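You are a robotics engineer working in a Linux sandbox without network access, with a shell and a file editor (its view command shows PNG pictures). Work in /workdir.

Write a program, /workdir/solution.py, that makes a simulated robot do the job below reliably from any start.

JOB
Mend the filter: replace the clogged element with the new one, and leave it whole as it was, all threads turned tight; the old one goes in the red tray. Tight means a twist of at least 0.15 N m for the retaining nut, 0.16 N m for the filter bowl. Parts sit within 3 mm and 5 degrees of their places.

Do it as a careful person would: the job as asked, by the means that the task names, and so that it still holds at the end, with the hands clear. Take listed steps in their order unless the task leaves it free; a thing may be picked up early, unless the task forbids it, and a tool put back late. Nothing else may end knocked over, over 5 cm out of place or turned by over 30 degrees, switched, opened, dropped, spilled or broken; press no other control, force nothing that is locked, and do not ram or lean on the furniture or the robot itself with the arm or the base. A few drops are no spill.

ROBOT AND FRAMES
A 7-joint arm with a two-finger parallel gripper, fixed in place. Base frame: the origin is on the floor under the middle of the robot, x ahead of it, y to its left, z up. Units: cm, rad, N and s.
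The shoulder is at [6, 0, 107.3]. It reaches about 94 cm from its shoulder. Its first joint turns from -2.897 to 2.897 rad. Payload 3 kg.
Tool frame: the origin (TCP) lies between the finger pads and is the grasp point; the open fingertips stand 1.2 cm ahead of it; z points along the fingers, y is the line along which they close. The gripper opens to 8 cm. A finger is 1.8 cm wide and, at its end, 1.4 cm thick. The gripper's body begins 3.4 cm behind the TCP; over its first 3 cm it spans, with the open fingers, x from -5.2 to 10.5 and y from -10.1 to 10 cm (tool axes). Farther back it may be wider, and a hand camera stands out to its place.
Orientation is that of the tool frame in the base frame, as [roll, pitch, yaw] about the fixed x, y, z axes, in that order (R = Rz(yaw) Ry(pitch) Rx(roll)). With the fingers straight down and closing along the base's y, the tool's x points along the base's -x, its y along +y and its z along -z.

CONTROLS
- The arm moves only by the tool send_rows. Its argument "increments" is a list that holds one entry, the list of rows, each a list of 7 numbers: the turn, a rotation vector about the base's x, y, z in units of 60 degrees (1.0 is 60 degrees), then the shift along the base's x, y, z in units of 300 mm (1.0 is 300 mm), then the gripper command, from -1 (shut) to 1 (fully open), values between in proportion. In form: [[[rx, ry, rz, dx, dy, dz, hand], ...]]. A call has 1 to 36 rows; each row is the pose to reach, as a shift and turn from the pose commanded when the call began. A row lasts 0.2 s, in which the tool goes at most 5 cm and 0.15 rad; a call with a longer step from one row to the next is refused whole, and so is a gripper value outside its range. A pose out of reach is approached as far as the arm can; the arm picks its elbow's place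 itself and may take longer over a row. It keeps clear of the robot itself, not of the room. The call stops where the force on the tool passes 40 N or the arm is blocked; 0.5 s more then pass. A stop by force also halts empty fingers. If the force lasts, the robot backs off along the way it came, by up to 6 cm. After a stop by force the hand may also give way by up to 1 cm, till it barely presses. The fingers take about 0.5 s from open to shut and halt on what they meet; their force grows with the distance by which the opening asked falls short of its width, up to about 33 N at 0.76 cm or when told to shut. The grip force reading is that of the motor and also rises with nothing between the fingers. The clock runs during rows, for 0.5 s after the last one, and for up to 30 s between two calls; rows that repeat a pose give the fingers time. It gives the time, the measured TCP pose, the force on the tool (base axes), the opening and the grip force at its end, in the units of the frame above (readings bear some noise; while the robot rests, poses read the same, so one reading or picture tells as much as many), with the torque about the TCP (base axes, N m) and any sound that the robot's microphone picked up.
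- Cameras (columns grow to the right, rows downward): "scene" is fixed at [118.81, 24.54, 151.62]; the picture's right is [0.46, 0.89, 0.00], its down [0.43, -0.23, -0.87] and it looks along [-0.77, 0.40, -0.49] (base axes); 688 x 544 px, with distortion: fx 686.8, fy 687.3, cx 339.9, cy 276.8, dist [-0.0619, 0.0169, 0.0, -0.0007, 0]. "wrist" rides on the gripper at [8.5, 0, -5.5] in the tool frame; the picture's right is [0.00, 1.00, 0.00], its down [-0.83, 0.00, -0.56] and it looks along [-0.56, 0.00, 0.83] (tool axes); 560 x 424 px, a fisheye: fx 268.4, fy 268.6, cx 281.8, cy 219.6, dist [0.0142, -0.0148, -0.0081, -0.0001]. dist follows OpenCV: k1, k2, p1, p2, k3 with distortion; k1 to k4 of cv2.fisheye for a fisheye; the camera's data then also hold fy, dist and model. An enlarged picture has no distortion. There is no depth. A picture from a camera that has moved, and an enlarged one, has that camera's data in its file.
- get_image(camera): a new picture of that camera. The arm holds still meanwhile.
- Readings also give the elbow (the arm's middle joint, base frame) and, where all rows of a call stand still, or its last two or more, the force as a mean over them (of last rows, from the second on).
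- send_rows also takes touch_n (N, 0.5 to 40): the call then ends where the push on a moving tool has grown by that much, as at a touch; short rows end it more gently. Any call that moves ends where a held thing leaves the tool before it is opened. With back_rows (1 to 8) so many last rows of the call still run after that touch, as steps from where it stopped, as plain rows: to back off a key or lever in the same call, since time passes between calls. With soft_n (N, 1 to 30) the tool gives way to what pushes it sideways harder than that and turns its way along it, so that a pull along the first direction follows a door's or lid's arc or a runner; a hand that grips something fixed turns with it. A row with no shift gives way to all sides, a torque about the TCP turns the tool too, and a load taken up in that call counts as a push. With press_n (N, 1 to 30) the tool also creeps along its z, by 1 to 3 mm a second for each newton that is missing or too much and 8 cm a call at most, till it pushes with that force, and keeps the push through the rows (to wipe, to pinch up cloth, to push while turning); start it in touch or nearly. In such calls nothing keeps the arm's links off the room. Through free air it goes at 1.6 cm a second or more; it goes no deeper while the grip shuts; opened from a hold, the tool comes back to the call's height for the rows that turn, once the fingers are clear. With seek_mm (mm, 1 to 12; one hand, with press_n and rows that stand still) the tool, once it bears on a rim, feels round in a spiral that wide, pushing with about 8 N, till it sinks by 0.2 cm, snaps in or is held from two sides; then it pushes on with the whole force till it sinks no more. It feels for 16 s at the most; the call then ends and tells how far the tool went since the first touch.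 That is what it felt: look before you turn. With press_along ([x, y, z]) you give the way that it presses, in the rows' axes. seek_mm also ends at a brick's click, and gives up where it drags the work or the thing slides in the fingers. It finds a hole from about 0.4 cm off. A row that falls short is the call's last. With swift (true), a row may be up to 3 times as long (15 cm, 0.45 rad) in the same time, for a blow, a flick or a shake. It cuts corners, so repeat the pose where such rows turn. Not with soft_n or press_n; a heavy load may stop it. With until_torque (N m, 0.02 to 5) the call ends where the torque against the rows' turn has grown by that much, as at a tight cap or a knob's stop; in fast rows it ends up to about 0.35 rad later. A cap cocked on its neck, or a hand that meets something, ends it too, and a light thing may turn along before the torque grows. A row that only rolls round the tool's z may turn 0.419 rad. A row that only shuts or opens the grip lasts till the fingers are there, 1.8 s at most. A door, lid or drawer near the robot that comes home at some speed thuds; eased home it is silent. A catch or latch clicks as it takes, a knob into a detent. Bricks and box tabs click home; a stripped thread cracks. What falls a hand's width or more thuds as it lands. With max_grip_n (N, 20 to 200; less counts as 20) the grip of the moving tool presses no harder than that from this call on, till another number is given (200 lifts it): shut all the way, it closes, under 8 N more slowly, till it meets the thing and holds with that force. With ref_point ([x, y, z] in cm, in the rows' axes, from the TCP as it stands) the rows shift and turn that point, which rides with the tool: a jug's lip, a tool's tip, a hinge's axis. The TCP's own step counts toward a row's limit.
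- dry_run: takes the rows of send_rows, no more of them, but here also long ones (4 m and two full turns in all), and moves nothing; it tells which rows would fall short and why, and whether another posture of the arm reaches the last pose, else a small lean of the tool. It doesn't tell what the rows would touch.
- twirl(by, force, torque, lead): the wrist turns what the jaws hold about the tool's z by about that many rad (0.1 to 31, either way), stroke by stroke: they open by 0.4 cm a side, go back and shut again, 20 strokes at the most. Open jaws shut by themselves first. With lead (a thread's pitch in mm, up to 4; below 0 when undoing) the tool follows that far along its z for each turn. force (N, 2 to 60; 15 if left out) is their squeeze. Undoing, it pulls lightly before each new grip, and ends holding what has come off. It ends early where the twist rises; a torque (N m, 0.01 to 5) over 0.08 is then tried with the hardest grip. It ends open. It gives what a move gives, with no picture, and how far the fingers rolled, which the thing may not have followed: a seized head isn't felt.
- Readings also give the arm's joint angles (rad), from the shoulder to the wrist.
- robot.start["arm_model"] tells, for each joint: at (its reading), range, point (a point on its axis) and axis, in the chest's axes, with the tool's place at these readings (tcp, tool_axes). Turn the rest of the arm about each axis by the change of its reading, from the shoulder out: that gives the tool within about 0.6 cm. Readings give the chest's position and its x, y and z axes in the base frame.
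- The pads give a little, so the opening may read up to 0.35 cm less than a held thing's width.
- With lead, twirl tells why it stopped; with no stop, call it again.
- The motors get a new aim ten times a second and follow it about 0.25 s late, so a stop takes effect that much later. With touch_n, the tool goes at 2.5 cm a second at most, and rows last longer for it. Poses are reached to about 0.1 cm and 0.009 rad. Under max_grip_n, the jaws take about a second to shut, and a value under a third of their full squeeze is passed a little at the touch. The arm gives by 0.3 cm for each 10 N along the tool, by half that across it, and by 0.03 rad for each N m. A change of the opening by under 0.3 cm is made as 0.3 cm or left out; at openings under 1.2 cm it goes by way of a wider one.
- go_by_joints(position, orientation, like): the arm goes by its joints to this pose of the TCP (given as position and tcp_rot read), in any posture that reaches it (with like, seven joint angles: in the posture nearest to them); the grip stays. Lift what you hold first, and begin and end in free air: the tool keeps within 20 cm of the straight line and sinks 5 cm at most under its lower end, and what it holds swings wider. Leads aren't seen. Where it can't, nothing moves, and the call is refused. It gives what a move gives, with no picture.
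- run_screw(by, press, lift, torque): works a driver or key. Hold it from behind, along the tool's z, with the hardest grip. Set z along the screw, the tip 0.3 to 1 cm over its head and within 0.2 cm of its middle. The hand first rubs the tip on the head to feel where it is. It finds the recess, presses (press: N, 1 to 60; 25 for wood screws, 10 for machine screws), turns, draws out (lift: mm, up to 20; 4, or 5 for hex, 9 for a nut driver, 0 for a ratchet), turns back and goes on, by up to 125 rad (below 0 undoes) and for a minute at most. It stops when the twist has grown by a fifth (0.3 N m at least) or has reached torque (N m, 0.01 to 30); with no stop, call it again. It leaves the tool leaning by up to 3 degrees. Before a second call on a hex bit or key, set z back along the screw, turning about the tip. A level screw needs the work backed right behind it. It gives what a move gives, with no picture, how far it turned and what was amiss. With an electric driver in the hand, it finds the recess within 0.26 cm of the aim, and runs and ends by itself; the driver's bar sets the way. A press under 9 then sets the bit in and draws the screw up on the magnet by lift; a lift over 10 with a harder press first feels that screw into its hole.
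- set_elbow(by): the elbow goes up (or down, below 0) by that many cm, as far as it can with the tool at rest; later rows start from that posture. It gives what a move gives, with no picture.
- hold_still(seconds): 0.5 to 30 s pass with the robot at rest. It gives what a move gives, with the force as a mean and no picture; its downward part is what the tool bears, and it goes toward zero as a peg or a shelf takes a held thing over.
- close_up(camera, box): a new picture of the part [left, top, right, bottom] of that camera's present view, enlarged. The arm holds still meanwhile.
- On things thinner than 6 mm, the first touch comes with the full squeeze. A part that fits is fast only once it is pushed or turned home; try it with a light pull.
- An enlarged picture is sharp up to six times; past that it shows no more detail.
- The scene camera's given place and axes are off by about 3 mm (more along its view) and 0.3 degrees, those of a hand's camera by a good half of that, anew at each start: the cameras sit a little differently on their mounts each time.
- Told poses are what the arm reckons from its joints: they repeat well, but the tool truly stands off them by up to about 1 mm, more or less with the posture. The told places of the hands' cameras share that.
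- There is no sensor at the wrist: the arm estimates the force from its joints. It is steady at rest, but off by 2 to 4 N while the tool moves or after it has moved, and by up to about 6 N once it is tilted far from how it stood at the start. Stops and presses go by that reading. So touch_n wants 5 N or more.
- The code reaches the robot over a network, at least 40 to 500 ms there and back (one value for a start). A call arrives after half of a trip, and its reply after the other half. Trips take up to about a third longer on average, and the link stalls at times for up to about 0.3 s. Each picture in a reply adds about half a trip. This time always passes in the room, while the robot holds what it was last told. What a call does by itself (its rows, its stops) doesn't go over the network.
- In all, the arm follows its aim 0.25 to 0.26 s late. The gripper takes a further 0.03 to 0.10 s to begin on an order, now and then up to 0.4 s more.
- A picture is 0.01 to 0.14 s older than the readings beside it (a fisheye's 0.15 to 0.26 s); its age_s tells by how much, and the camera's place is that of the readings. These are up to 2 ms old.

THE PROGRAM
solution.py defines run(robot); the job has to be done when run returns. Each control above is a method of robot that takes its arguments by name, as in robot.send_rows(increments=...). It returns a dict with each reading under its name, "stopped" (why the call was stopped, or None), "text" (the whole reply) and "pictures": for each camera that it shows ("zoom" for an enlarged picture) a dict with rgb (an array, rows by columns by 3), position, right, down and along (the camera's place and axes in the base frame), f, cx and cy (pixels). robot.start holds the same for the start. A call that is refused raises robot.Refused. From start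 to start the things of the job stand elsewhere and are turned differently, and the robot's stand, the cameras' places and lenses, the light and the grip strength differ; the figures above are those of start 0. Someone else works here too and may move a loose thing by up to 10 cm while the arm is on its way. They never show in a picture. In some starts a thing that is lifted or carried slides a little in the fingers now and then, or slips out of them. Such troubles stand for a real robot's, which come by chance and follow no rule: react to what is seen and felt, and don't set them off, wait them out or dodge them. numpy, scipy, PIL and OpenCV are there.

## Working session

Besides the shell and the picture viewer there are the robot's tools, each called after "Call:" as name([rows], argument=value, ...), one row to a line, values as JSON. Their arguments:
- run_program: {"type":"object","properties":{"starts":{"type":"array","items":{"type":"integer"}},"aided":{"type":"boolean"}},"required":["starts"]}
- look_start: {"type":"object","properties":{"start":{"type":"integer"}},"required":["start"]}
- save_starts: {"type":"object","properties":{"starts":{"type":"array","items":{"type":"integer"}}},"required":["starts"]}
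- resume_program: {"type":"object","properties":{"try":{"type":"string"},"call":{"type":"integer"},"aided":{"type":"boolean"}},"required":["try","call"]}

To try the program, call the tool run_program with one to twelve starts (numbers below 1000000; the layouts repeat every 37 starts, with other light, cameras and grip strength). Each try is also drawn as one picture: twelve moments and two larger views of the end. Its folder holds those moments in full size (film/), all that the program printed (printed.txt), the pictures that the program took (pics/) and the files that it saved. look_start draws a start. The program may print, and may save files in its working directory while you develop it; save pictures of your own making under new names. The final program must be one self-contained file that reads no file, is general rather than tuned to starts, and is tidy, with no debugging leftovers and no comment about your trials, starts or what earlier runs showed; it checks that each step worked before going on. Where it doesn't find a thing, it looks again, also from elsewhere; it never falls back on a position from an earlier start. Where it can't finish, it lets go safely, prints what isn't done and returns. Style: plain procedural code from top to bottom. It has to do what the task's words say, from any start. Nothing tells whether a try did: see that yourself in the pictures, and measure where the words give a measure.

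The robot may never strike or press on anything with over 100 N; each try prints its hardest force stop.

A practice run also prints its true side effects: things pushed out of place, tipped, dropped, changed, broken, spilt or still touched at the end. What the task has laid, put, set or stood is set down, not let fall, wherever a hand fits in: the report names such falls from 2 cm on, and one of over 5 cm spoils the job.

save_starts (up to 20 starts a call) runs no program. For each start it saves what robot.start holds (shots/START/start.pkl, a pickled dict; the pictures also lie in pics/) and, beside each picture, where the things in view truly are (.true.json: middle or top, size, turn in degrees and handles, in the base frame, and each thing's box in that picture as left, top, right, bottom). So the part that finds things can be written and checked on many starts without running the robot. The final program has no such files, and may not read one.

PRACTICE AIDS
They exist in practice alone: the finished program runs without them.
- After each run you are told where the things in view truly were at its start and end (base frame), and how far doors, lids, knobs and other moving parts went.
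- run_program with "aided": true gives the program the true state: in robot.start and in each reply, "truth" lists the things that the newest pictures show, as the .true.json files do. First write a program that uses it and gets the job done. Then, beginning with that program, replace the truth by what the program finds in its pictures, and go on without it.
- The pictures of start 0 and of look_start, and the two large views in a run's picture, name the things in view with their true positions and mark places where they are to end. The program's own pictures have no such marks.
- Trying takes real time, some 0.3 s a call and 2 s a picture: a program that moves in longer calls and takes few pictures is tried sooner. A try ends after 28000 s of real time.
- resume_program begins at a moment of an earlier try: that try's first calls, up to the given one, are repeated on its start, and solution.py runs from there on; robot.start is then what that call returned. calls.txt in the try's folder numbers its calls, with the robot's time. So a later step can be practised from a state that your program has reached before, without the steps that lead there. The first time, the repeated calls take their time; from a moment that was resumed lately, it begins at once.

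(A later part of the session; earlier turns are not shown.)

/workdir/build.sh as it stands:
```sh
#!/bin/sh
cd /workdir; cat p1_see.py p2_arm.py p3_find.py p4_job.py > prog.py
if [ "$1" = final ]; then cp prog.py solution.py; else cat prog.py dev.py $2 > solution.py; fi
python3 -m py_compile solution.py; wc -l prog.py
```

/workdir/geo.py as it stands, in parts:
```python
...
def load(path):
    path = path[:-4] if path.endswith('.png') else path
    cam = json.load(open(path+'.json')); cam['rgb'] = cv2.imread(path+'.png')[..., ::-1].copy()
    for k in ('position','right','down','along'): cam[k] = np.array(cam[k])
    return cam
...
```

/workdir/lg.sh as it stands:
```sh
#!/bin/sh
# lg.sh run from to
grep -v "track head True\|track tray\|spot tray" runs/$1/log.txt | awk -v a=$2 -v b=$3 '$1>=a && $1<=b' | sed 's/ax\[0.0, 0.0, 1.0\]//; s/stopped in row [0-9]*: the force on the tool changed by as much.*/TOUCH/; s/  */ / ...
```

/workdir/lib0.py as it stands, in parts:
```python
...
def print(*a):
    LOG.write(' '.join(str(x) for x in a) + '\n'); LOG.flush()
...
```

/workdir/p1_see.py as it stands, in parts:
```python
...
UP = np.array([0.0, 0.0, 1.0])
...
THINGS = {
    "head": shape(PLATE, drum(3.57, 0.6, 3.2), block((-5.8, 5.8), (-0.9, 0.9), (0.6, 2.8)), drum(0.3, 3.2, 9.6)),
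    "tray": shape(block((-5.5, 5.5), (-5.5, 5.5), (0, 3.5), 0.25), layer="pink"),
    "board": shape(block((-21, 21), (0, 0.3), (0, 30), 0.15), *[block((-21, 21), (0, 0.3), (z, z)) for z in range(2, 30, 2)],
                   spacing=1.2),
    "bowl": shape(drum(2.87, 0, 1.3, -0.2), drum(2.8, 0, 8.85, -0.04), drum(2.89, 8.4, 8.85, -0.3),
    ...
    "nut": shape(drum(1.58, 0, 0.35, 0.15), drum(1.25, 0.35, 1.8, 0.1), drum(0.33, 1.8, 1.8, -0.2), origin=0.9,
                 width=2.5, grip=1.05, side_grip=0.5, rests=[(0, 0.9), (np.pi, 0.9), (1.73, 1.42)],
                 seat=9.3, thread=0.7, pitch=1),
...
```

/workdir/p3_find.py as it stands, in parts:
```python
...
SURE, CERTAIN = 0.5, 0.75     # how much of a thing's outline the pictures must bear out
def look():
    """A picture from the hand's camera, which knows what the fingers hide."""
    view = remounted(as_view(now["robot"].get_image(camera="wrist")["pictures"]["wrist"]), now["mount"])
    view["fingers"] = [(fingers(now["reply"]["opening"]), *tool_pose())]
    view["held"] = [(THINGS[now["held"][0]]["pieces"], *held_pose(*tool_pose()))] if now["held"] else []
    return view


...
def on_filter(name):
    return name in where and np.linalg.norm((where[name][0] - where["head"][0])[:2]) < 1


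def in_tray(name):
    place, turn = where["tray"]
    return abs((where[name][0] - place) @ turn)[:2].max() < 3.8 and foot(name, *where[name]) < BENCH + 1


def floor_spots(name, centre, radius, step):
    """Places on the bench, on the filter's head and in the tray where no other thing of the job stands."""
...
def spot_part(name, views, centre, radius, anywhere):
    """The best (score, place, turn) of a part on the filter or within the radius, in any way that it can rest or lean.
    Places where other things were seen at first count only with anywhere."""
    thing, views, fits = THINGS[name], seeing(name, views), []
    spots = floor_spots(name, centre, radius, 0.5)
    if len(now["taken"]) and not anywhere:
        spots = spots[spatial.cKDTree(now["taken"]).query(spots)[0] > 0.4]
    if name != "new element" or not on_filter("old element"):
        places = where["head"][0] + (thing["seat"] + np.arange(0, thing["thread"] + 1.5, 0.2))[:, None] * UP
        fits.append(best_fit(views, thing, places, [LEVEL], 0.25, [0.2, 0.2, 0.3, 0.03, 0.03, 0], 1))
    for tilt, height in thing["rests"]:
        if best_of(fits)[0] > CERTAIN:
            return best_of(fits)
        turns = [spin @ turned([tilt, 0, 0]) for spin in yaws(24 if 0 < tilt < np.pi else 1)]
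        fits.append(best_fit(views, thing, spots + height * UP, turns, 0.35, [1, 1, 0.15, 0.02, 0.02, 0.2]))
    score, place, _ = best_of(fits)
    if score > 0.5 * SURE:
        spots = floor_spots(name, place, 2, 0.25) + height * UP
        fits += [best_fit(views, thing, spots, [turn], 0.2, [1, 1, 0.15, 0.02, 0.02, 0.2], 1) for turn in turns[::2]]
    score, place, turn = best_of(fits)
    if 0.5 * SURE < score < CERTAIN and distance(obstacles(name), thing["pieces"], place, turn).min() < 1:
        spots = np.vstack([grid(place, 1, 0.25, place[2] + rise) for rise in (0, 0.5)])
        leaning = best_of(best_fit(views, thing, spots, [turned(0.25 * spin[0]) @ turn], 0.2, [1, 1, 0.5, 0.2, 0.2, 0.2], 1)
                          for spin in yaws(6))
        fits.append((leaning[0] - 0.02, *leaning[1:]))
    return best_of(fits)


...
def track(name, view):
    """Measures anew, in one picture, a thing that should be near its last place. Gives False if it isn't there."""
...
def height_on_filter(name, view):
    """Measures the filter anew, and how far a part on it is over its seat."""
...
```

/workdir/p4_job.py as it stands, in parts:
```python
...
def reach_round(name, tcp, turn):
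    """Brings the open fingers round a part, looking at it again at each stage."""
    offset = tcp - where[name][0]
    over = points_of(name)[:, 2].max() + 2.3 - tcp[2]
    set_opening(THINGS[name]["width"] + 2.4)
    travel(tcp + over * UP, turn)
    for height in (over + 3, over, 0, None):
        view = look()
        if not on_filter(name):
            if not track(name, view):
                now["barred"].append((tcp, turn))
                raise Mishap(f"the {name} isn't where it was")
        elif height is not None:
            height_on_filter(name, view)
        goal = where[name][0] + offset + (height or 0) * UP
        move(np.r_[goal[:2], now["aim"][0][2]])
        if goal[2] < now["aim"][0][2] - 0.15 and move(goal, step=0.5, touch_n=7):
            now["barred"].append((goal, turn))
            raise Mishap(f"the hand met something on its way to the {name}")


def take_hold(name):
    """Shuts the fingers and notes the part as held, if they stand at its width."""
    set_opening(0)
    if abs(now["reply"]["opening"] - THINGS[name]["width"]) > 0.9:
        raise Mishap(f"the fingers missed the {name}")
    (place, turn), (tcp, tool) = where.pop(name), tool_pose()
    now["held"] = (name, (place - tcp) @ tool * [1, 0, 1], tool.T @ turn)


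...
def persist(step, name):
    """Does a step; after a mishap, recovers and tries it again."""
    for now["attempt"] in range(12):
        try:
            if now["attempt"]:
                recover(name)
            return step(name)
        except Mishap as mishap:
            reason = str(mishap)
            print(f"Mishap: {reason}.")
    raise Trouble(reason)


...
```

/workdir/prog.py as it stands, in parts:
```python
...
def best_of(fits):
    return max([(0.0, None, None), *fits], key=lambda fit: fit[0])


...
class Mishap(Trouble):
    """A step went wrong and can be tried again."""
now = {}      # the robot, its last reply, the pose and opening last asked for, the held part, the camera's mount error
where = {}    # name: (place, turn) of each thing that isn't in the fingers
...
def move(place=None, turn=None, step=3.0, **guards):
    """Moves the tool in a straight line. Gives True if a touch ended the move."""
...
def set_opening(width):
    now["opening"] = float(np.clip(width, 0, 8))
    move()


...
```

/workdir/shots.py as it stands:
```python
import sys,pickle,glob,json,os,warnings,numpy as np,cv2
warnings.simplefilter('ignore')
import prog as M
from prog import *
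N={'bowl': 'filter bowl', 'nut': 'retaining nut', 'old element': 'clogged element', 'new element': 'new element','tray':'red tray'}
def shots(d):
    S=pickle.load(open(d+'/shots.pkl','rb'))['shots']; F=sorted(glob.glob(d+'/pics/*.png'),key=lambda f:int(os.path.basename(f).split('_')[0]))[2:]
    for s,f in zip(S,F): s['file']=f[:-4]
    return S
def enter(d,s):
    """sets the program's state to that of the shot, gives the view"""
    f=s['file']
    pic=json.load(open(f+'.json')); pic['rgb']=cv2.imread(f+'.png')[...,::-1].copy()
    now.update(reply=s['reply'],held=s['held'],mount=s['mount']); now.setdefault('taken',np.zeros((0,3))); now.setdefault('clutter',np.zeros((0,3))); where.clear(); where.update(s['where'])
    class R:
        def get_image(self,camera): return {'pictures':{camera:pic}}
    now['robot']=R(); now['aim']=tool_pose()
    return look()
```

```bash
cd /workdir && grep -B5 -A7 "! .*hand met something" runs/026_start26/log.txt | grep -v "track head\|! \(put_on\|screw_on\|take_off\|discard\)" | sed 's/ax\[0.0, 0.0, 1.0\]//; s/  */ /g; s/, /,/g' | cut -c1-200 | head -50
```

```text
 147.9 height bowl 0.42 0.89 true [34.7,73.0,83.2] tilt 0 yaw 160.0
 150.7 height bowl 0.46 0.89 true [34.7,73.0,83.2] tilt 0 yaw 160.0
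 155.8 reached bowl [34.8,73.04,88.17]
 156.9 * send_rows (34.77 73.07 88.27) op 3.27 F (-0.70 0.10 0.20) T -0.06 q3 0.3 q7 -0.7 el 117 stopped in row 1: the force on the tool passed its limit at stops so far: 1,the hardest at 40 N
 156.9 ! take_hold Mishap('the hand met something')
 156.9 > recover bowl
 158.2 * send_rows (34.77 73.06 88.26) op 4.80 F (-0.60 0.00 0.90) T -0.04 q3 0.3 q7 -0.7 el 117 stops so far: 1,the hardest at 40 N
 159.5 * send_rows (34.77 73.08 91.96) op 4.80 F (-0.80 0.70 0.20) T -0.08 q3 0.3 q7 -0.7 el 118 stops so far: 1,the hardest at 40 N
 159.5 > find bowl [34.81,73.05,83.16]
 161.2 * send_rows (34.73 73.09 104.01) op 4.80 F (0.80 -0.10 1.00) T 0.08 q3 0.3 q7 -0.8 el 117 stops so far: 1,the hardest at 40 N
 165.4 * send_rows (33.57 69.74 103.91) op 4.80 F (-0.80 -0.60 0.90) T 0.01 q3 0.6 q7 -2.6 el 125 stops so far: 1,the hardest at 40 N
 168.8 * send_rows (33.53 69.73 103.99) op 4.80 F (0.00 0.10 0.70) T 0.02 q3 0.4 q7 -1.3 el 125 stops so far: 1,the hardest at 40 N
--
 239.4 * send_rows (34.80 73.07 91.08) op 5.70 F (-0.10 -0.40 -0.20) T 0.03 q3 0.1 q7 0.3 el 118 stops so far: 1,the hardest at 40 N
 241.5 * send_rows (34.84 73.06 88.25) op 5.70 F (-0.10 -0.60 0.20) T -0.02 q3 0.1 q7 0.3 el 117 stops so far: 1,the hardest at 40 N
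 243.0 * send_rows (34.83 73.06 88.25) op 5.70 F (0.00 -0.30 0.30) T -0.02 q3 0.1 q7 0.3 el 117 stops so far: 1,the hardest at 40 N
 243.0 reached bowl [34.83,73.06,88.25]
 244.0 * send_rows (34.86 73.07 88.40) op 3.27 F (-0.60 0.80 0.90) T 0.00 q3 0.1 q7 0.3 el 117 stopped in row 1: the force on the tool passed its limit at stops so far: 2,the hardest at 40 N
 244.0 ! take_hold Mishap('the hand met something')
 244.0 > recover bowl
 245.1 * send_rows (34.87 73.07 88.40) op 4.74 F (-0.30 0.50 0.80) T -0.02 q3 0.1 q7 0.3 el 117 stops so far: 2,the hardest at 40 N
 246.4 * send_rows (34.83 73.08 92.06) op 4.74 F (0.60 -0.90 0.30) T -0.04 q3 0.1 q7 0.3 el 118 stops so far: 2,the hardest at 40 N
 246.4 > find bowl [34.81,73.07,83.26]
 248.2 * send_rows (34.89 73.06 104.00) op 4.74 F (-0.10 0.30 0.40) T 0.01 q3 0.1 q7 0.3 el 118 stops so far: 2,the hardest at 40 N
 250.9 * send_rows (33.46 69.77 104.00) op 4.74 F (-0.40 1.00 0.40) T 0.17 q3 0.0 q7 1.4 el 126 stops so far: 2,the hardest at 40 N
 254.4 * send_rows (33.57 69.80 103.96) op 4.74 F (0.40 -0.30 0.00) T -0.07 q3 0.2 q7 0.1 el 126 stops so far: 2,the hardest at 40 N
```

```bash
cd /workdir && python3 - <<'EOF'
def sub(f,a,b):
    s=open(f).read(); assert s.count(a)==1,(f,a,s.count(a)); open(f,'w').write(s.replace(a,b))
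sub('p3_find.py','''        if best_of(fits)[0] > CERTAIN:
            return best_of(fits)
''','''        if best_of(fits)[0] > CERTAIN:
            spots = floor_spots(name, best_of(fits)[1], 2, 0.25)
''')
EOF
./build.sh; cat > finds.py <<'EOF'
import sys,time,re
from shots import *
_bf=M.best_fit; allf=[]
def bf(*a,**k):
    r=_bf(*a,**k); allf.append(r); return r
M.best_fit=bf
want=sys.argv[1].replace('_',' ')
for d in sys.argv[2:]:
    SS=shots(d); seen=[]
    for l in open(d+'/log.txt'):
        if 'spot '+want not in l or 'true' not in l: continue
        t=float(l.split()[0]); key=l[l.index('true'):].split('yaw')[0]
        if key in seen: continue
        seen.append(key)
        S=[s for s in SS if s['reply']['time_s']<t+0.06 and s['camera']=='wrist'][-4:] if t>70 else [s for s in SS if s['camera']=='wrist'][:4]
        if t<=70:
            s8=[s for s in SS if 'head' in s['where']][0]
            S=[dict(s,where={k:v for k,v in s8['where'].items() if k!=want},mount=s8['mount']) for s in S]
        views=[enter(d,s) for s in S]; tr=[s['truth'].get(N[want]) for s in S if s['truth'].get(N[want])][0]
        allf.clear(); t0=time.time(); sc,p,R=spot_part(want,views,np.r_[np.array(tr['centre'][:2])+[2.2,1.3],74],9,True)
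        by={}
        for s_,p_,R_ in allf:
            if p_ is not None: k=int(round(np.arccos(np.clip(R_[2,2],-1,1))/(np.pi/2))); by[k]=max(by.get(k,0),round(float(s_),2))
        print(d[5:],t,'tilt',round(np.degrees(np.arccos(np.clip(R[2,2],-1,1)))),'true',tr['tilt'],'err %.2f'%np.linalg.norm(p-tr['centre']),by,'%.0fs'%(time.time()-t0),flush=True)
EOF
python3 finds.py nut runs/026_start24 runs/025_start1[03] > /tmp/o1 & python3 finds.py nut runs/021_start{0,20,27} runs/018_start27 > /tmp/o2; wait; cat /tmp/o1 /tmp/o2
```

```text
1089 prog.py
026_start24 437.7 tilt 180 true 180 err 0.11 {0: 0.89, 2: 1.0, 1: 0.79} 3s
026_start24 850.5 tilt 180 true 180 err 0.13 {0: 0.87, 2: 1.0, 1: 0.75} 3s
026_start24 951.2 tilt 180 true 180 err 0.08 {0: 0.9, 2: 1.0, 1: 0.78} 3s
026_start24 1092.2 tilt 99 true 99 err 0.12 {0: 0.38, 2: 0.62, 1: 0.99} 3s
026_start24 1137.9 tilt 98 true 99 err 0.13 {0: 0.34, 2: 0.58, 1: 0.99} 3s
025_start10 562.1 tilt 0 true 0 err 0.05 {0: 0.98, 2: 0.8, 1: 0.75} 3s
025_start13 578.0 tilt 1 true 0 err 0.11 {0: 0.95, 2: 0.73, 1: 0.74} 3s
021_start0 440.1 tilt 1 true 0 err 0.13 {0: 1.0, 2: 0.81, 1: 0.8} 3s
021_start20 452.1 tilt 180 true 180 err 0.22 {0: 0.86, 2: 1.0, 1: 0.8} 3s
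021_start27 461.4 tilt 0 true 0 err 0.04 {0: 0.98, 2: 0.65, 1: 0.68} 3s
018_start27 405.5 tilt 99 true 99 err 0.06 {0: 0.28, 2: 0.55, 1: 0.97} 3s
018_start27 607.1 tilt 0 true 0 err 0.03 {0: 0.96, 2: 0.61, 1: 0.75} 3s
018_start27 647.3 tilt 99 true 99 err 0.10 {0: 0.41, 2: 0.58, 1: 0.98} 3s
```

```bash
cd /workdir && ./lg.sh 026_start24 1060 1180 190 | sed 's/ q3 .* el [0-9]*//' | grep -v "> \|! \(put_on\|screw_on\|put_aside\)"; grep "left the tool" -B6 runs/026_start26/log.txt | grep "hold\|held\|left\|twirl" | cut -c1-170; grep "spot bowl" runs/026_start26/log.txt | cut -c1-150
```

```text
1063.4 track nut True 0.50 ([79.05,16.33,74.91] ax[0.0,-0.0,1.0]) 
1066.8 track nut True 0.47 ([79.09,16.28,74.91] ax[0.0,-0.0,1.0]) 
1069.7 track nut True 0.48 ([79.05,16.39,74.91] ax[0.0,-0.0,1.0]) 
1070.9 reached nut [79.0,16.32,76.07]
1072.1 hold None 3.04 42.00
1076.5 * send_rows (69.29 21.79 87.79) op 0.00 F (0.70 -1.40 -1.60) T -0.14 stopped in row 8: the held thing left the tool; the commande heard: thud
1092.2 spot nut (0.99 [72.48,21.3,75.47] ax[-0.83,-0.54,-0.16]) true [72.5,21.2,75.4] tilt 99 yaw 123.0
1092.2 grip [72.0,21.16,75.67] ax[0.08,0.02,-1.0] roll 0.03 tilt 0.80
1107.3 track nut True 0.89 ([72.46,21.3,75.47] ax[-0.83,-0.54,-0.16]) true [72.5,21.2,75.4] tilt 99 yaw 123.0
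1111.6 track nut True 0.89 ([72.52,21.28,75.47] ax[-0.83,-0.54,-0.16]) true [72.5,21.2,75.4] tilt 99 yaw 123.0
1115.0 track nut True 0.87 ([72.5,21.3,75.47] ax[-0.83,-0.53,-0.16]) true [72.5,21.2,75.4] tilt 99 yaw 123.0
1118.5 track nut True 0.45 ([72.43,21.29,75.47] ax[-0.82,-0.55,-0.16]) true [72.5,21.2,75.4] tilt 99 yaw 123.0
1119.7 reached nut [71.96,21.1,75.68]
1120.8 ! take_hold Mishap('the fingers missed the nut')
1120.8 ! stand_up Mishap('the fingers missed the nut')
1137.9 spot nut (0.99 [74.03,23.37,75.5] ax[-0.88,-0.45,-0.15]) true [74.0,23.3,75.4] tilt 99 yaw 110.0
1137.9 grip [73.59,23.15,75.69] ax[0.08,0.04,-1.0] roll -0.15 tilt 0.80
1153.1 track nut True 0.97 ([74.01,23.34,75.5] ax[-0.88,-0.44,-0.15]) true [74.0,23.3,75.4] tilt 99 yaw 110.0
1157.4 track nut True 0.94 ([74.08,23.38,75.5] ax[-0.88,-0.46,-0.15]) true [74.0,23.3,75.4] tilt 99 yaw 110.0
1160.8 track nut True 0.87 ([74.07,23.38,75.5] ax[-0.89,-0.44,-0.15]) true [74.0,23.3,75.4] tilt 99 yaw 110.0
1164.5 track nut True 0.47 ([73.93,23.3,75.5] ax[-0.88,-0.46,-0.15]) true [74.0,23.3,75.4] tilt 99 yaw 110.0
1165.7 reached nut [73.46,23.08,75.67]
1167.4 hold None 2.50 41.90
1170.2 * send_rows (73.47 23.03 87.94) op 0.00 F (0.40 -1.50 -0.30) T 0.01 stopped in row 10: the held thing left the tool; the command
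1170.2 ! stand_up Mishap('the nut slipped out of the fingers')
1176.1 cpu 82.05
 276.6  hold None 3.27 38.80
 284.6   held bowl ([-0.07, -0.03, 5.38] ax[-0.0, 0.0, -1.0]) score 0.83 ([20.78, 63.06, 90.1] ax[0.0, -0.0, 1.0]) true [20.8, 63.0, 90.2] tilt 0 yaw 10.0
 286.1     * send_rows (20.75 62.97 93.93) op 0.00 F (1.40 -1.60 1.10) T -0.02 q3 0.6 q7 -1.3 el 132 stopped in row 4: the held thing left the tool; the commande heard: t
 175.8   spot bowl (0.81 [34.78, 73.06, 83.19] ax[-0.0, -0.01, 1.0]) true [34.7, 73.0, 83.2] tilt 0 yaw 160.0
 261.2   spot bowl (0.82 [34.77, 73.04, 83.3] ax[-0.0, -0.01, 1.0]) true [34.7, 73.0, 83.3] tilt 0 yaw 19.0
 303.4   spot bowl (0.75 [20.8, 63.01, 79.47] ax[-0.0, 0.01, 1.0]) true [20.7, 63.0, 79.5] tilt 0 yaw 12.0
```

```bash
cd /workdir && awk '$2>=155 && $2<=157.5' runs/026_start26/calls.txt; awk '$2>=1119 && $2<=1121.5 || $2>=667 && $2<=675' runs/026_start24/calls.txt; cat > solution.py <<'EOF'
def run(robot):
    def rows(ops, **k):
        r = robot.send_rows(increments=[[[0]*6+[o/4-1] for o in ops]], **k)
        return r
    for label, ops, k in [('steps', [4.9, 4.3, 3.8, 3.4, 3.0, 0, 0], {}), ('two', [3.9, 0, 0], {}), ('direct', [0, 0], {}), ('max', [0, 0], dict(max_grip_n=60))]:
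        out = []
        for i in range(4):
            t = robot.start['time_s'] if not out and label == 'steps' else r['time_s']
            r = rows(ops, **k)
            out.append((bool(r['stopped']), r['position'], r['opening'], r['finger_force'], round(r['time_s'] - t, 1)))
            r = rows([5.7, 5.7])
            d = [(a - b) / 30 for a, b in zip(robot.start['position'], r['position'])]
            r = robot.send_rows(increments=[[[0, 0, 0, *d, 5.7 / 4 - 1]] * 3])
        print(label, out)
EOF
```

```text
46 155.8 s send_rows
47 156.9 s send_rows
284 667.4 s send_rows
285 668.6 s send_rows
286 669.8 s send_rows
287 669.8 s get_image
288 671.3 s send_rows
289 672.3 s send_rows
584 1119.7 s send_rows
585 1120.8 s send_rows
```

Call:
resume_program(try="026_start26", call=46, aided=true)

```text
start 26: the program ran to its end; ended at 237 s after 48 calls; force stops 0; side effects: filter bowl is still touched; picture: runs/027_start26/film.png
truly, at the start (base frame, cm): new element middle [45.3, 61.4, 76.6], turned 29.0 degrees; retaining nut middle [34.7, 73.0, 83.3], turned 0.0 degrees; filter bowl middle [34.7, 73.0, 82.7], turned 0.0 degrees; clogged element middle [34.7, 73.0, 79.8], turned 0.0 degrees; red tray top [19.7, 75.0, 74.4], turned 180.0 degrees
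truly, at the end (base frame, cm): new element middle [45.3, 61.4, 76.6], turned 29.0 degrees; retaining nut middle [34.7, 73.0, 83.3], turned 0.0 degrees; filter bowl middle [34.7, 73.0, 83.2], turned 159.0 degrees; clogged element middle [34.7, 73.0, 79.8], turned 0.0 degrees; red tray top [19.7, 75.0, 74.4], turned 180.0 degrees; waste tray middle [19.7, 75.0, 75.7], turned 0.0 degrees; clamp ring middle [9.0, 77.0, 74.4], turned 180.0 degrees; rotor nut middle [9.0, 85.0, 74.8], turned 0.0 degrees; long scan lens middle [3.5, 69.5, 75.3], turned 0.0 degrees; lens clip middle [4.5, 62.0, 74.9], turned 0.0 degrees; hose plug middle [68.3, 74.2, 74.7], turned -88.0 degrees; hose plug middle [68.3, 66.4, 74.7], turned -88.0 degrees; leaflet middle [26.9, 109.7, 87.3], turned 9.0 degrees; polygon mirror middle [0.5, 77.0, 74.6], turned 0.0 degrees; hose plug middle [70.7, 70.3, 74.7], turned -88.0 degrees; beam sensor middle [0.5, 85.0, 75.5], turned 0.0 degrees
truly, parts that move: air supply lever turns from 0 (shut) to 90 (open) degrees: 0 at the start, 0 to 0 on the way, 0 at the end
steps [(False, [34.75, 73.07, 88.23], 3.27, 37.3, 2.6), (False, [34.77, 73.05, 88.23], 3.27, 38.6, 2.6), (False, [34.8, 73.03, 88.23], 3.27, 38.8, 2.6), (False, [34.79, 73.02, 88.23], 3.27, 38.6, 2.6)]
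two [(False, [34.74, 73.1, 88.25], 3.27, 39.3, 1.7), (False, [34.78, 73.0, 88.22], 3.27, 38.9, 1.9), (False, [34.76, 73.11, 88.23], 3.27, 39.1, 1.8), (False, [34.77, 73.1, 88.22], 3.27, 39.0, 1.7)]
direct [(False, [34.82, 73.0, 88.24], 3.27, 38.9, 1.3), (False, [34.74, 73.13, 88.25], 3.27, 39.8, 1.4), (False, [34.75, 73.1, 88.23], 3.27, 39.2, 1.3), (False, [34.81, 73.01, 88.24], 3.27, 38.7, 1.3)]
max [(False, [34.83, 73.0, 88.24], 3.27, 39.0, 1.3), (False, [34.79, 73.03, 88.25], 3.27, 39.1, 1.8), (False, [34.78, 73.07, 88.25], 3.27, 39.0, 1.3), (False, [34.76, 73.12, 88.27], 3.27, 38.7, 1.8)]
```

```bash
cd /workdir && cat > solution.py <<'EOF'
def run(robot):
    for o in [4.1, 3.7, 3.3, 2.9, 2.55, 2.2, 0]:
        r = robot.send_rows(increments=[[[0]*6+[o/4-1]]])
        print(o, r['opening'], r['finger_force'], r['stopped'], [(t['centre'], t['tilt'], t['yaw']) for t in robot.get_image(camera='wrist')['truth'] if t['name'] == 'retaining nut'])
EOF
```

```text
(no output)
```

Call:
resume_program(try="026_start24", call=584, aided=true)

```text
start 24: the program ran to its end; ended at 1127 s after 14 calls; force stops 0; side effects: none; picture: runs/028_start24/film.png
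truly, at the start (base frame, cm): new element middle [76.3, 14.8, 76.6], turned 126.0 degrees; retaining nut middle [63.0, 25.3, 83.3], turned -90.0 degrees; filter bowl middle [63.0, 25.3, 82.7], turned -90.0 degrees; clogged element middle [63.0, 25.3, 79.8], turned -90.0 degrees; red tray top [65.0, 40.3, 74.4], turned 90.0 degrees; lens clip middle [52.0, 55.5, 74.9], turned -90.0 degrees; waste tray middle [65.0, 40.3, 75.7], turned -90.0 degrees
truly, at the end (base frame, cm): new element middle [62.9, 25.3, 79.8], turned 125.0 degrees; retaining nut middle [74.5, 22.5, 75.4], turned 51.0 degrees; filter bowl middle [62.9, 9.3, 79.5], turned -49.0 degrees; clogged element middle [65.0, 40.4, 77.0], turned -90.0 degrees; red tray top [65.0, 40.3, 74.4], turned 90.0 degrees; waste tray middle [65.0, 40.3, 75.7], turned -90.0 degrees; leaflet middle [98.7, 33.6, 87.3], turned -97.0 degrees; rotor nut middle [75.0, 51.0, 74.8], turned -90.0 degrees; clamp ring middle [67.0, 51.0, 74.4], turned 90.0 degrees; hose plug middle [56.4, -8.3, 74.7], turned -178.0 degrees; long scan lens middle [59.5, 56.5, 75.3], turned -90.0 degrees; hose plug middle [52.5, -10.7, 74.7], turned -178.0 degrees; beam sensor middle [75.0, 59.5, 75.5], turned -90.0 degrees; polygon mirror middle [67.0, 59.5, 74.6], turned -90.0 degrees; lens clip middle [52.0, 55.5, 74.9], turned -90.0 degrees
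truly, parts that move: air supply lever turns from 0 (shut) to 90 (open) degrees: 0 at the start, 0 to 0 on the way, 0 at the end
4.1 4.1 0.0 None [([72.5, 21.2, 75.4], 99, 123.0)]
3.7 3.71 0.1 None [([72.5, 21.2, 75.4], 99, 123.0)]
3.3 3.31 0.0 None [([72.5, 21.2, 75.4], 100, 122.0)]
2.9 2.89 0.0 None [([74.5, 22.5, 75.4], 99, 51.0)]
2.55 2.61 0.1 None [([74.5, 22.5, 75.4], 99, 51.0)]
2.2 2.18 0.1 None [([74.5, 22.5, 75.4], 99, 51.0)]
0 0.0 32.5 None [([74.5, 22.5, 75.4], 99, 51.0)]
```

```bash
cd /workdir && python3 - <<'EOF'
def sub(f,a,b):
    s=open(f).read(); assert s.count(a)==1,(f,a,s.count(a)); open(f,'w').write(s.replace(a,b))
sub('p1_see.py','grip=1.05, side_grip=0.5,','grip=1.05, side_grip=0.75,')
sub('p4_job.py','''    for height in (over + 3, over, 0, None):
        view = look()
        if not on_filter(name):
            if not track(name, view):
                now["barred"].append((tcp, turn))
                raise Mishap(f"the {name} isn't where it was")
        elif height is not None:
            height_on_filter(name, view)
        goal = where[name][0] + offset + (height or 0) * UP
        move(np.r_[goal[:2], now["aim"][0][2]])
        if goal[2] < now["aim"][0][2] - 0.15 and move(goal, step=0.5, touch_n=7):
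            now["barred"].append((goal, turn))
            raise Mishap(f"the hand met something on its way to the {name}")
''','''    for height in (over + 3, over, 0):
        if on_filter(name):
            height_on_filter(name, look())
        elif not track(name, look()):
            now["barred"].append((tcp, turn))
            raise Mishap(f"the {name} isn't where it was")
        goal = where[name][0] + offset + height * UP
        move(np.r_[goal[:2], now["aim"][0][2]])
        if goal[2] < now["aim"][0][2] - 0.15 and move(goal, step=0.5, touch_n=7):
            now["barred"].append((goal, turn))
            raise Mishap(f"the hand met something on its way to the {name}")
''')
sub('p4_job.py','''    """Shuts the fingers and notes the part as held, if they stand at its width."""
    set_opening(0)
    if abs(now["reply"]["opening"] - THINGS[name]["width"]) > 0.9:
''','''    """Shuts the fingers in small steps and notes the part as held, if they stand at its width."""
    width = THINGS[name]["width"]
    steps = [opening for opening in width + np.arange(1.6, -0.5, -0.5) if opening < now["reply"]["opening"]]
    call("send_rows", increments=[[[0] * 6 + [float(opening) / 4 - 1] for opening in steps + [0]]])
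    set_opening(0)
    if abs(now["reply"]["opening"] - width) > 0.9:
''')
sub('p4_job.py','for now["attempt"] in range(12):','for now["attempt"] in range(30):')
EOF
cat > resume.py <<'EOF'
"""resume.py run call [python]: builds solution.py that goes on from that call of that run"""
import sys,pickle,base64,os
d,call='runs/'+sys.argv[1],int(sys.argv[2])
P=pickle.load(open(d+'/shots.pkl','rb')); s=[s for s in P['shots'] if s['n']<=call][-1]
print(s['n'],s['reply']['time_s'],s['held'] and s['held'][0],{k:v[0].round(1).tolist() for k,v in s['where'].items()})
blob=base64.b64encode(pickle.dumps(dict(where=s['where'],held=s['held'],mount=s['mount'],taken=P['taken'],clutter=P['clutter']))).decode()
open('/tmp/res.py','w').write('''
import base64 as _b
def survey():
    S=_pickle.loads(_b.b64decode(%r))
    where.update(S.pop('where')); now.update(S); now['opening']=0 if now['held'] else now['reply']['opening']
    %s
_discard=discard
def discard(name):
    if not in_tray(name): _discard(name)
'''%(blob,sys.argv[3] if len(sys.argv)>3 else 'pass'))
os.system('./build.sh x /tmp/res.py')
EOF
python3 resume.py 026_start24 287 "find('nut', where['nut'][0])"
```

```text
1090 prog.py
287 669.8 None {'head': [63.0, 25.4, 74.0], 'board': [89.6, 34.7, 74.0], 'tray': [65.0, 40.7, 74.0], 'bowl': [63.0, 9.4, 79.5], 'nut': [79.9, 23.3, 75.0], 'old element': [65.0, 40.5, 77.0], 'new element': [63.0, 25.3, 79.8]}
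```

Call:
resume_program(try="026_start24", call=287, aided=true)

```text
start 24: the program ran to its end; ended at 1909 s after 663 calls; force stops 3, the hardest at 40 N; side effects: hose black a was pushed out of place; picture: runs/029_start24/film.png
truly, at the start (base frame, cm): new element middle [76.3, 14.8, 76.6], turned 126.0 degrees; retaining nut middle [63.0, 25.3, 83.3], turned -90.0 degrees; filter bowl middle [63.0, 25.3, 82.7], turned -90.0 degrees; clogged element middle [63.0, 25.3, 79.8], turned -90.0 degrees; red tray top [65.0, 40.3, 74.4], turned 90.0 degrees; lens clip middle [52.0, 55.5, 74.9], turned -90.0 degrees; waste tray middle [65.0, 40.3, 75.7], turned -90.0 degrees
truly, at the end (base frame, cm): new element middle [63.0, 25.3, 79.8], turned 121.0 degrees; retaining nut middle [69.7, -14.8, 74.9], turned -47.0 degrees; filter bowl middle [62.9, 9.3, 79.5], turned -49.0 degrees; clogged element middle [65.0, 40.4, 77.0], turned -90.0 degrees; red tray top [65.0, 40.3, 74.4], turned 90.0 degrees; air supply lever middle [74.0, -6.1, 81.7], turned to 1.0 degrees (shut 0.0, open 90.0); hose plug middle [64.2, -8.3, 74.7], turned -178.0 degrees; hose plug middle [60.3, -10.7, 74.7], turned -178.0 degrees; hose plug middle [56.4, -8.3, 74.7], turned -178.0 degrees; hose plug middle [52.5, -10.7, 74.7], turned -178.0 degrees; hose chart middle [98.9, -35.0, 87.3], turned -90.0 degrees; hose plug middle [79.1, 16.8, 74.7], turned -121.0 degrees
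truly, parts that move: air supply lever turns from 0 (shut) to 90 (open) degrees: 0 at the start, 0 to 1 on the way, 1 at the end
Mishap: the nut slipped out of the fingers.
Mishap: the nut slipped out of the fingers.
Mishap: the hand had no room to take the nut.
Mishap: the hand had no room to take the nut.
Mishap: the hand had no room to take the nut.
Mishap: the nut isn't where it was.
Mishap: the nut isn't where it was.
Mishap: the hand met something.
Mishap: the nut isn't where it was.
Mishap: the hand met something.
Mishap: the hand met something on its way to the nut.
Mishap: the hand met something on its way to the nut.
Mishap: the hand met something on its way to the nut.
Mishap: the hand met something.
Mishap: the hand met something on its way to the nut.
Mishap: the hand met something on its way to the nut.
Mishap: the hand met something.
Mishap: the hand met something on its way to the nut.
Mishap: the hand met something on its way to the nut.
Mishap: the hand met something on its way to the nut.
Mishap: the hand met something on its way to the nut.
Mishap: the hand met something on its way to the nut.
Mishap: the hand met something on its way to the nut.
Mishap: the hand met something on its way to the nut.
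Mishap: the hand met something on its way to the nut.
Mishap: the hand met something on its way to the nut.
Mishap: the hand met something on its way to the nut.
Mishap: the hand met something on its way to the nut.
Mishap: the nut isn't where it was.
Mishap: the hand met something on its way to the nut.
Stopped, as the hand met something on its way to the nut. Not done: screw the nut tight; screw the bowl tight; check that the old element is still in the tray.
```

```bash
cd /workdir; ./lg.sh 029_start24 660 1060 175 | sed 's/ q3 .* el [0-9]*//; s/stopped in row [0-9]*: the held thing left the tool; the commande/SLIP/' | grep -v "> \(put_on\|screw_on\|recover\|stand_up\|find\)\|! \(put_on\|screw_on\|put_aside\|stand_up\)\|track nut True\|stops so far" | head -64
```

```text
 685.8 spot nut (1.00 [79.85,23.34,74.95] ax[0.0,0.0,-1.0]) true [79.9,23.3,74.9] tilt 180 yaw 115.0
 685.8 > take_off bowl
 685.8 > take_off nut
 685.8 grip [79.85,23.34,76.27] ax[0.3,0.3,-0.91] roll -0.58 tilt 1.90
 707.4 reached nut [79.84,23.29,76.37]
 710.1 hold None 2.96 41.10
 710.1 > put_aside
 711.9 * send_rows (79.83 23.32 82.93) op 0.00 F (1.20 0.20 -0.70) T -0.24 SLIP
 729.5 spot nut (1.00 [79.89,24.04,75.03] ax[-0.0,0.0,-1.0]) true [79.9,24.0,74.9] tilt 180 yaw 115.0
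 729.5 grip [79.89,24.03,76.35] ax[0.21,-0.37,-0.91] roll 1.48 tilt 1.90
 753.9 reached nut [79.67,24.47,76.36]
 756.9 hold None 3.00 40.80
 756.9 > put_aside
 763.1 held nut ([0.13,0.01,1.58] ax[0.42,-0.0,0.91]) score 0.60 ([78.94,16.31,87.28] ax[-0.0,0.95,-0.33]) true [78.9,16.3,87.3] tilt 109 yaw 77.0
 773.8 * send_rows (79.00 15.17 76.44) op 3.00 F (1.00 -1.70 1.70) T -0.04 TOUCH
 773.8 lower gap -0.04
 790.4 spot nut (0.96 [79.32,16.23,75.47] ax[-0.05,0.99,-0.16]) true [79.3,16.1,75.4] tilt 99 yaw 30.0
 790.4 grip [79.06,16.92,75.89] ax[0.17,-0.47,-0.87] roll -1.56 tilt 0.70
 812.2 reached nut [79.11,16.86,75.9]
 815.2 hold None 2.42 41.20
 815.2 > put_aside
 818.0 * send_rows (79.05 16.88 88.23) op 0.00 F (0.20 -2.40 -0.20) T 0.19 stopped in row 10: the held thing left the tool; the command heard: thud
 834.5 spot nut (0.84 [64.11,27.05,77.99] ax[-0.63,0.73,-0.28]) true [68.7,-14.3,74.9] tilt 0 yaw -47.0
 834.5 > make_room nut
 854.6 spot nut (0.54 [63.23,28.06,77.62] ax[-0.7,-0.71,0.13]) true [68.7,-14.3,74.9] tilt 0 yaw -47.0
 854.6 > make_room nut
 874.2 spot nut (0.50 [68.21,43.08,75.8] ax[0.17,0.97,-0.16]) true [68.7,-14.3,74.9] tilt 0 yaw -47.0
 892.3 spot nut (0.57 [62.07,41.85,75.83] ax[-0.28,0.95,-0.16]) true [68.7,-14.3,74.9] tilt 0 yaw -47.0
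 892.3 > make_room nut
 921.3 spot nut (0.50 [66.27,48.17,75.15] ax[-0.0,1.0,0.02]) true [68.7,-14.3,74.9] tilt 0 yaw -47.0
 939.2 spot nut (0.72 [68.47,-13.83,75.38] ax[-0.85,-0.5,-0.16]) true [68.7,-14.3,74.9] tilt 0 yaw -47.0
 939.2 grip [67.83,-14.2,75.77] ax[0.36,0.21,-0.91] roll -0.91 tilt 0.60
 970.4 track nut False 0.15 ([68.04,-14.93,75.38] ax[-0.86,-0.48,-0.16]) true [68.7,-14.3,74.9] tilt 0 yaw -47.0
 970.4 ! reach_round Mishap("the nut isn't where it was")
 988.7 spot nut (0.74 [66.45,-11.16,75.4] ax[-0.98,0.15,-0.16]) true [68.7,-14.3,74.9] tilt 0 yaw -47.0
 988.7 grip [65.71,-11.04,75.82] ax[0.49,-0.08,-0.87] roll -3.18 tilt 0.70
1017.1 reached nut [66.04,-11.14,75.86]
1020.0 hold None 2.46 41.80
1020.0 > put_aside
1031.2 held nut ([0.41,-0.0,0.78] ax[-0.93,0.0,-0.36]) score 0.15 ([78.97,16.43,87.37] ax[0.33,-0.55,0.77]) true [69.7,-14.8,74.9] tilt 0 yaw -47.0
1041.0 * send_rows (78.95 16.39 76.64) op 2.46 F (-1.70 -0.90 1.00) T 0.37 TOUCH
1041.0 lower gap 0.05
1056.5 spot nut (0.53 [78.73,17.0,75.5] ax[-0.48,0.86,-0.15]) true [69.7,-14.8,74.9] tilt 0 yaw -47.0
1056.5 grip [78.37,17.65,75.89] ax[0.21,-0.37,-0.91] roll 1.43 tilt 0.50
```

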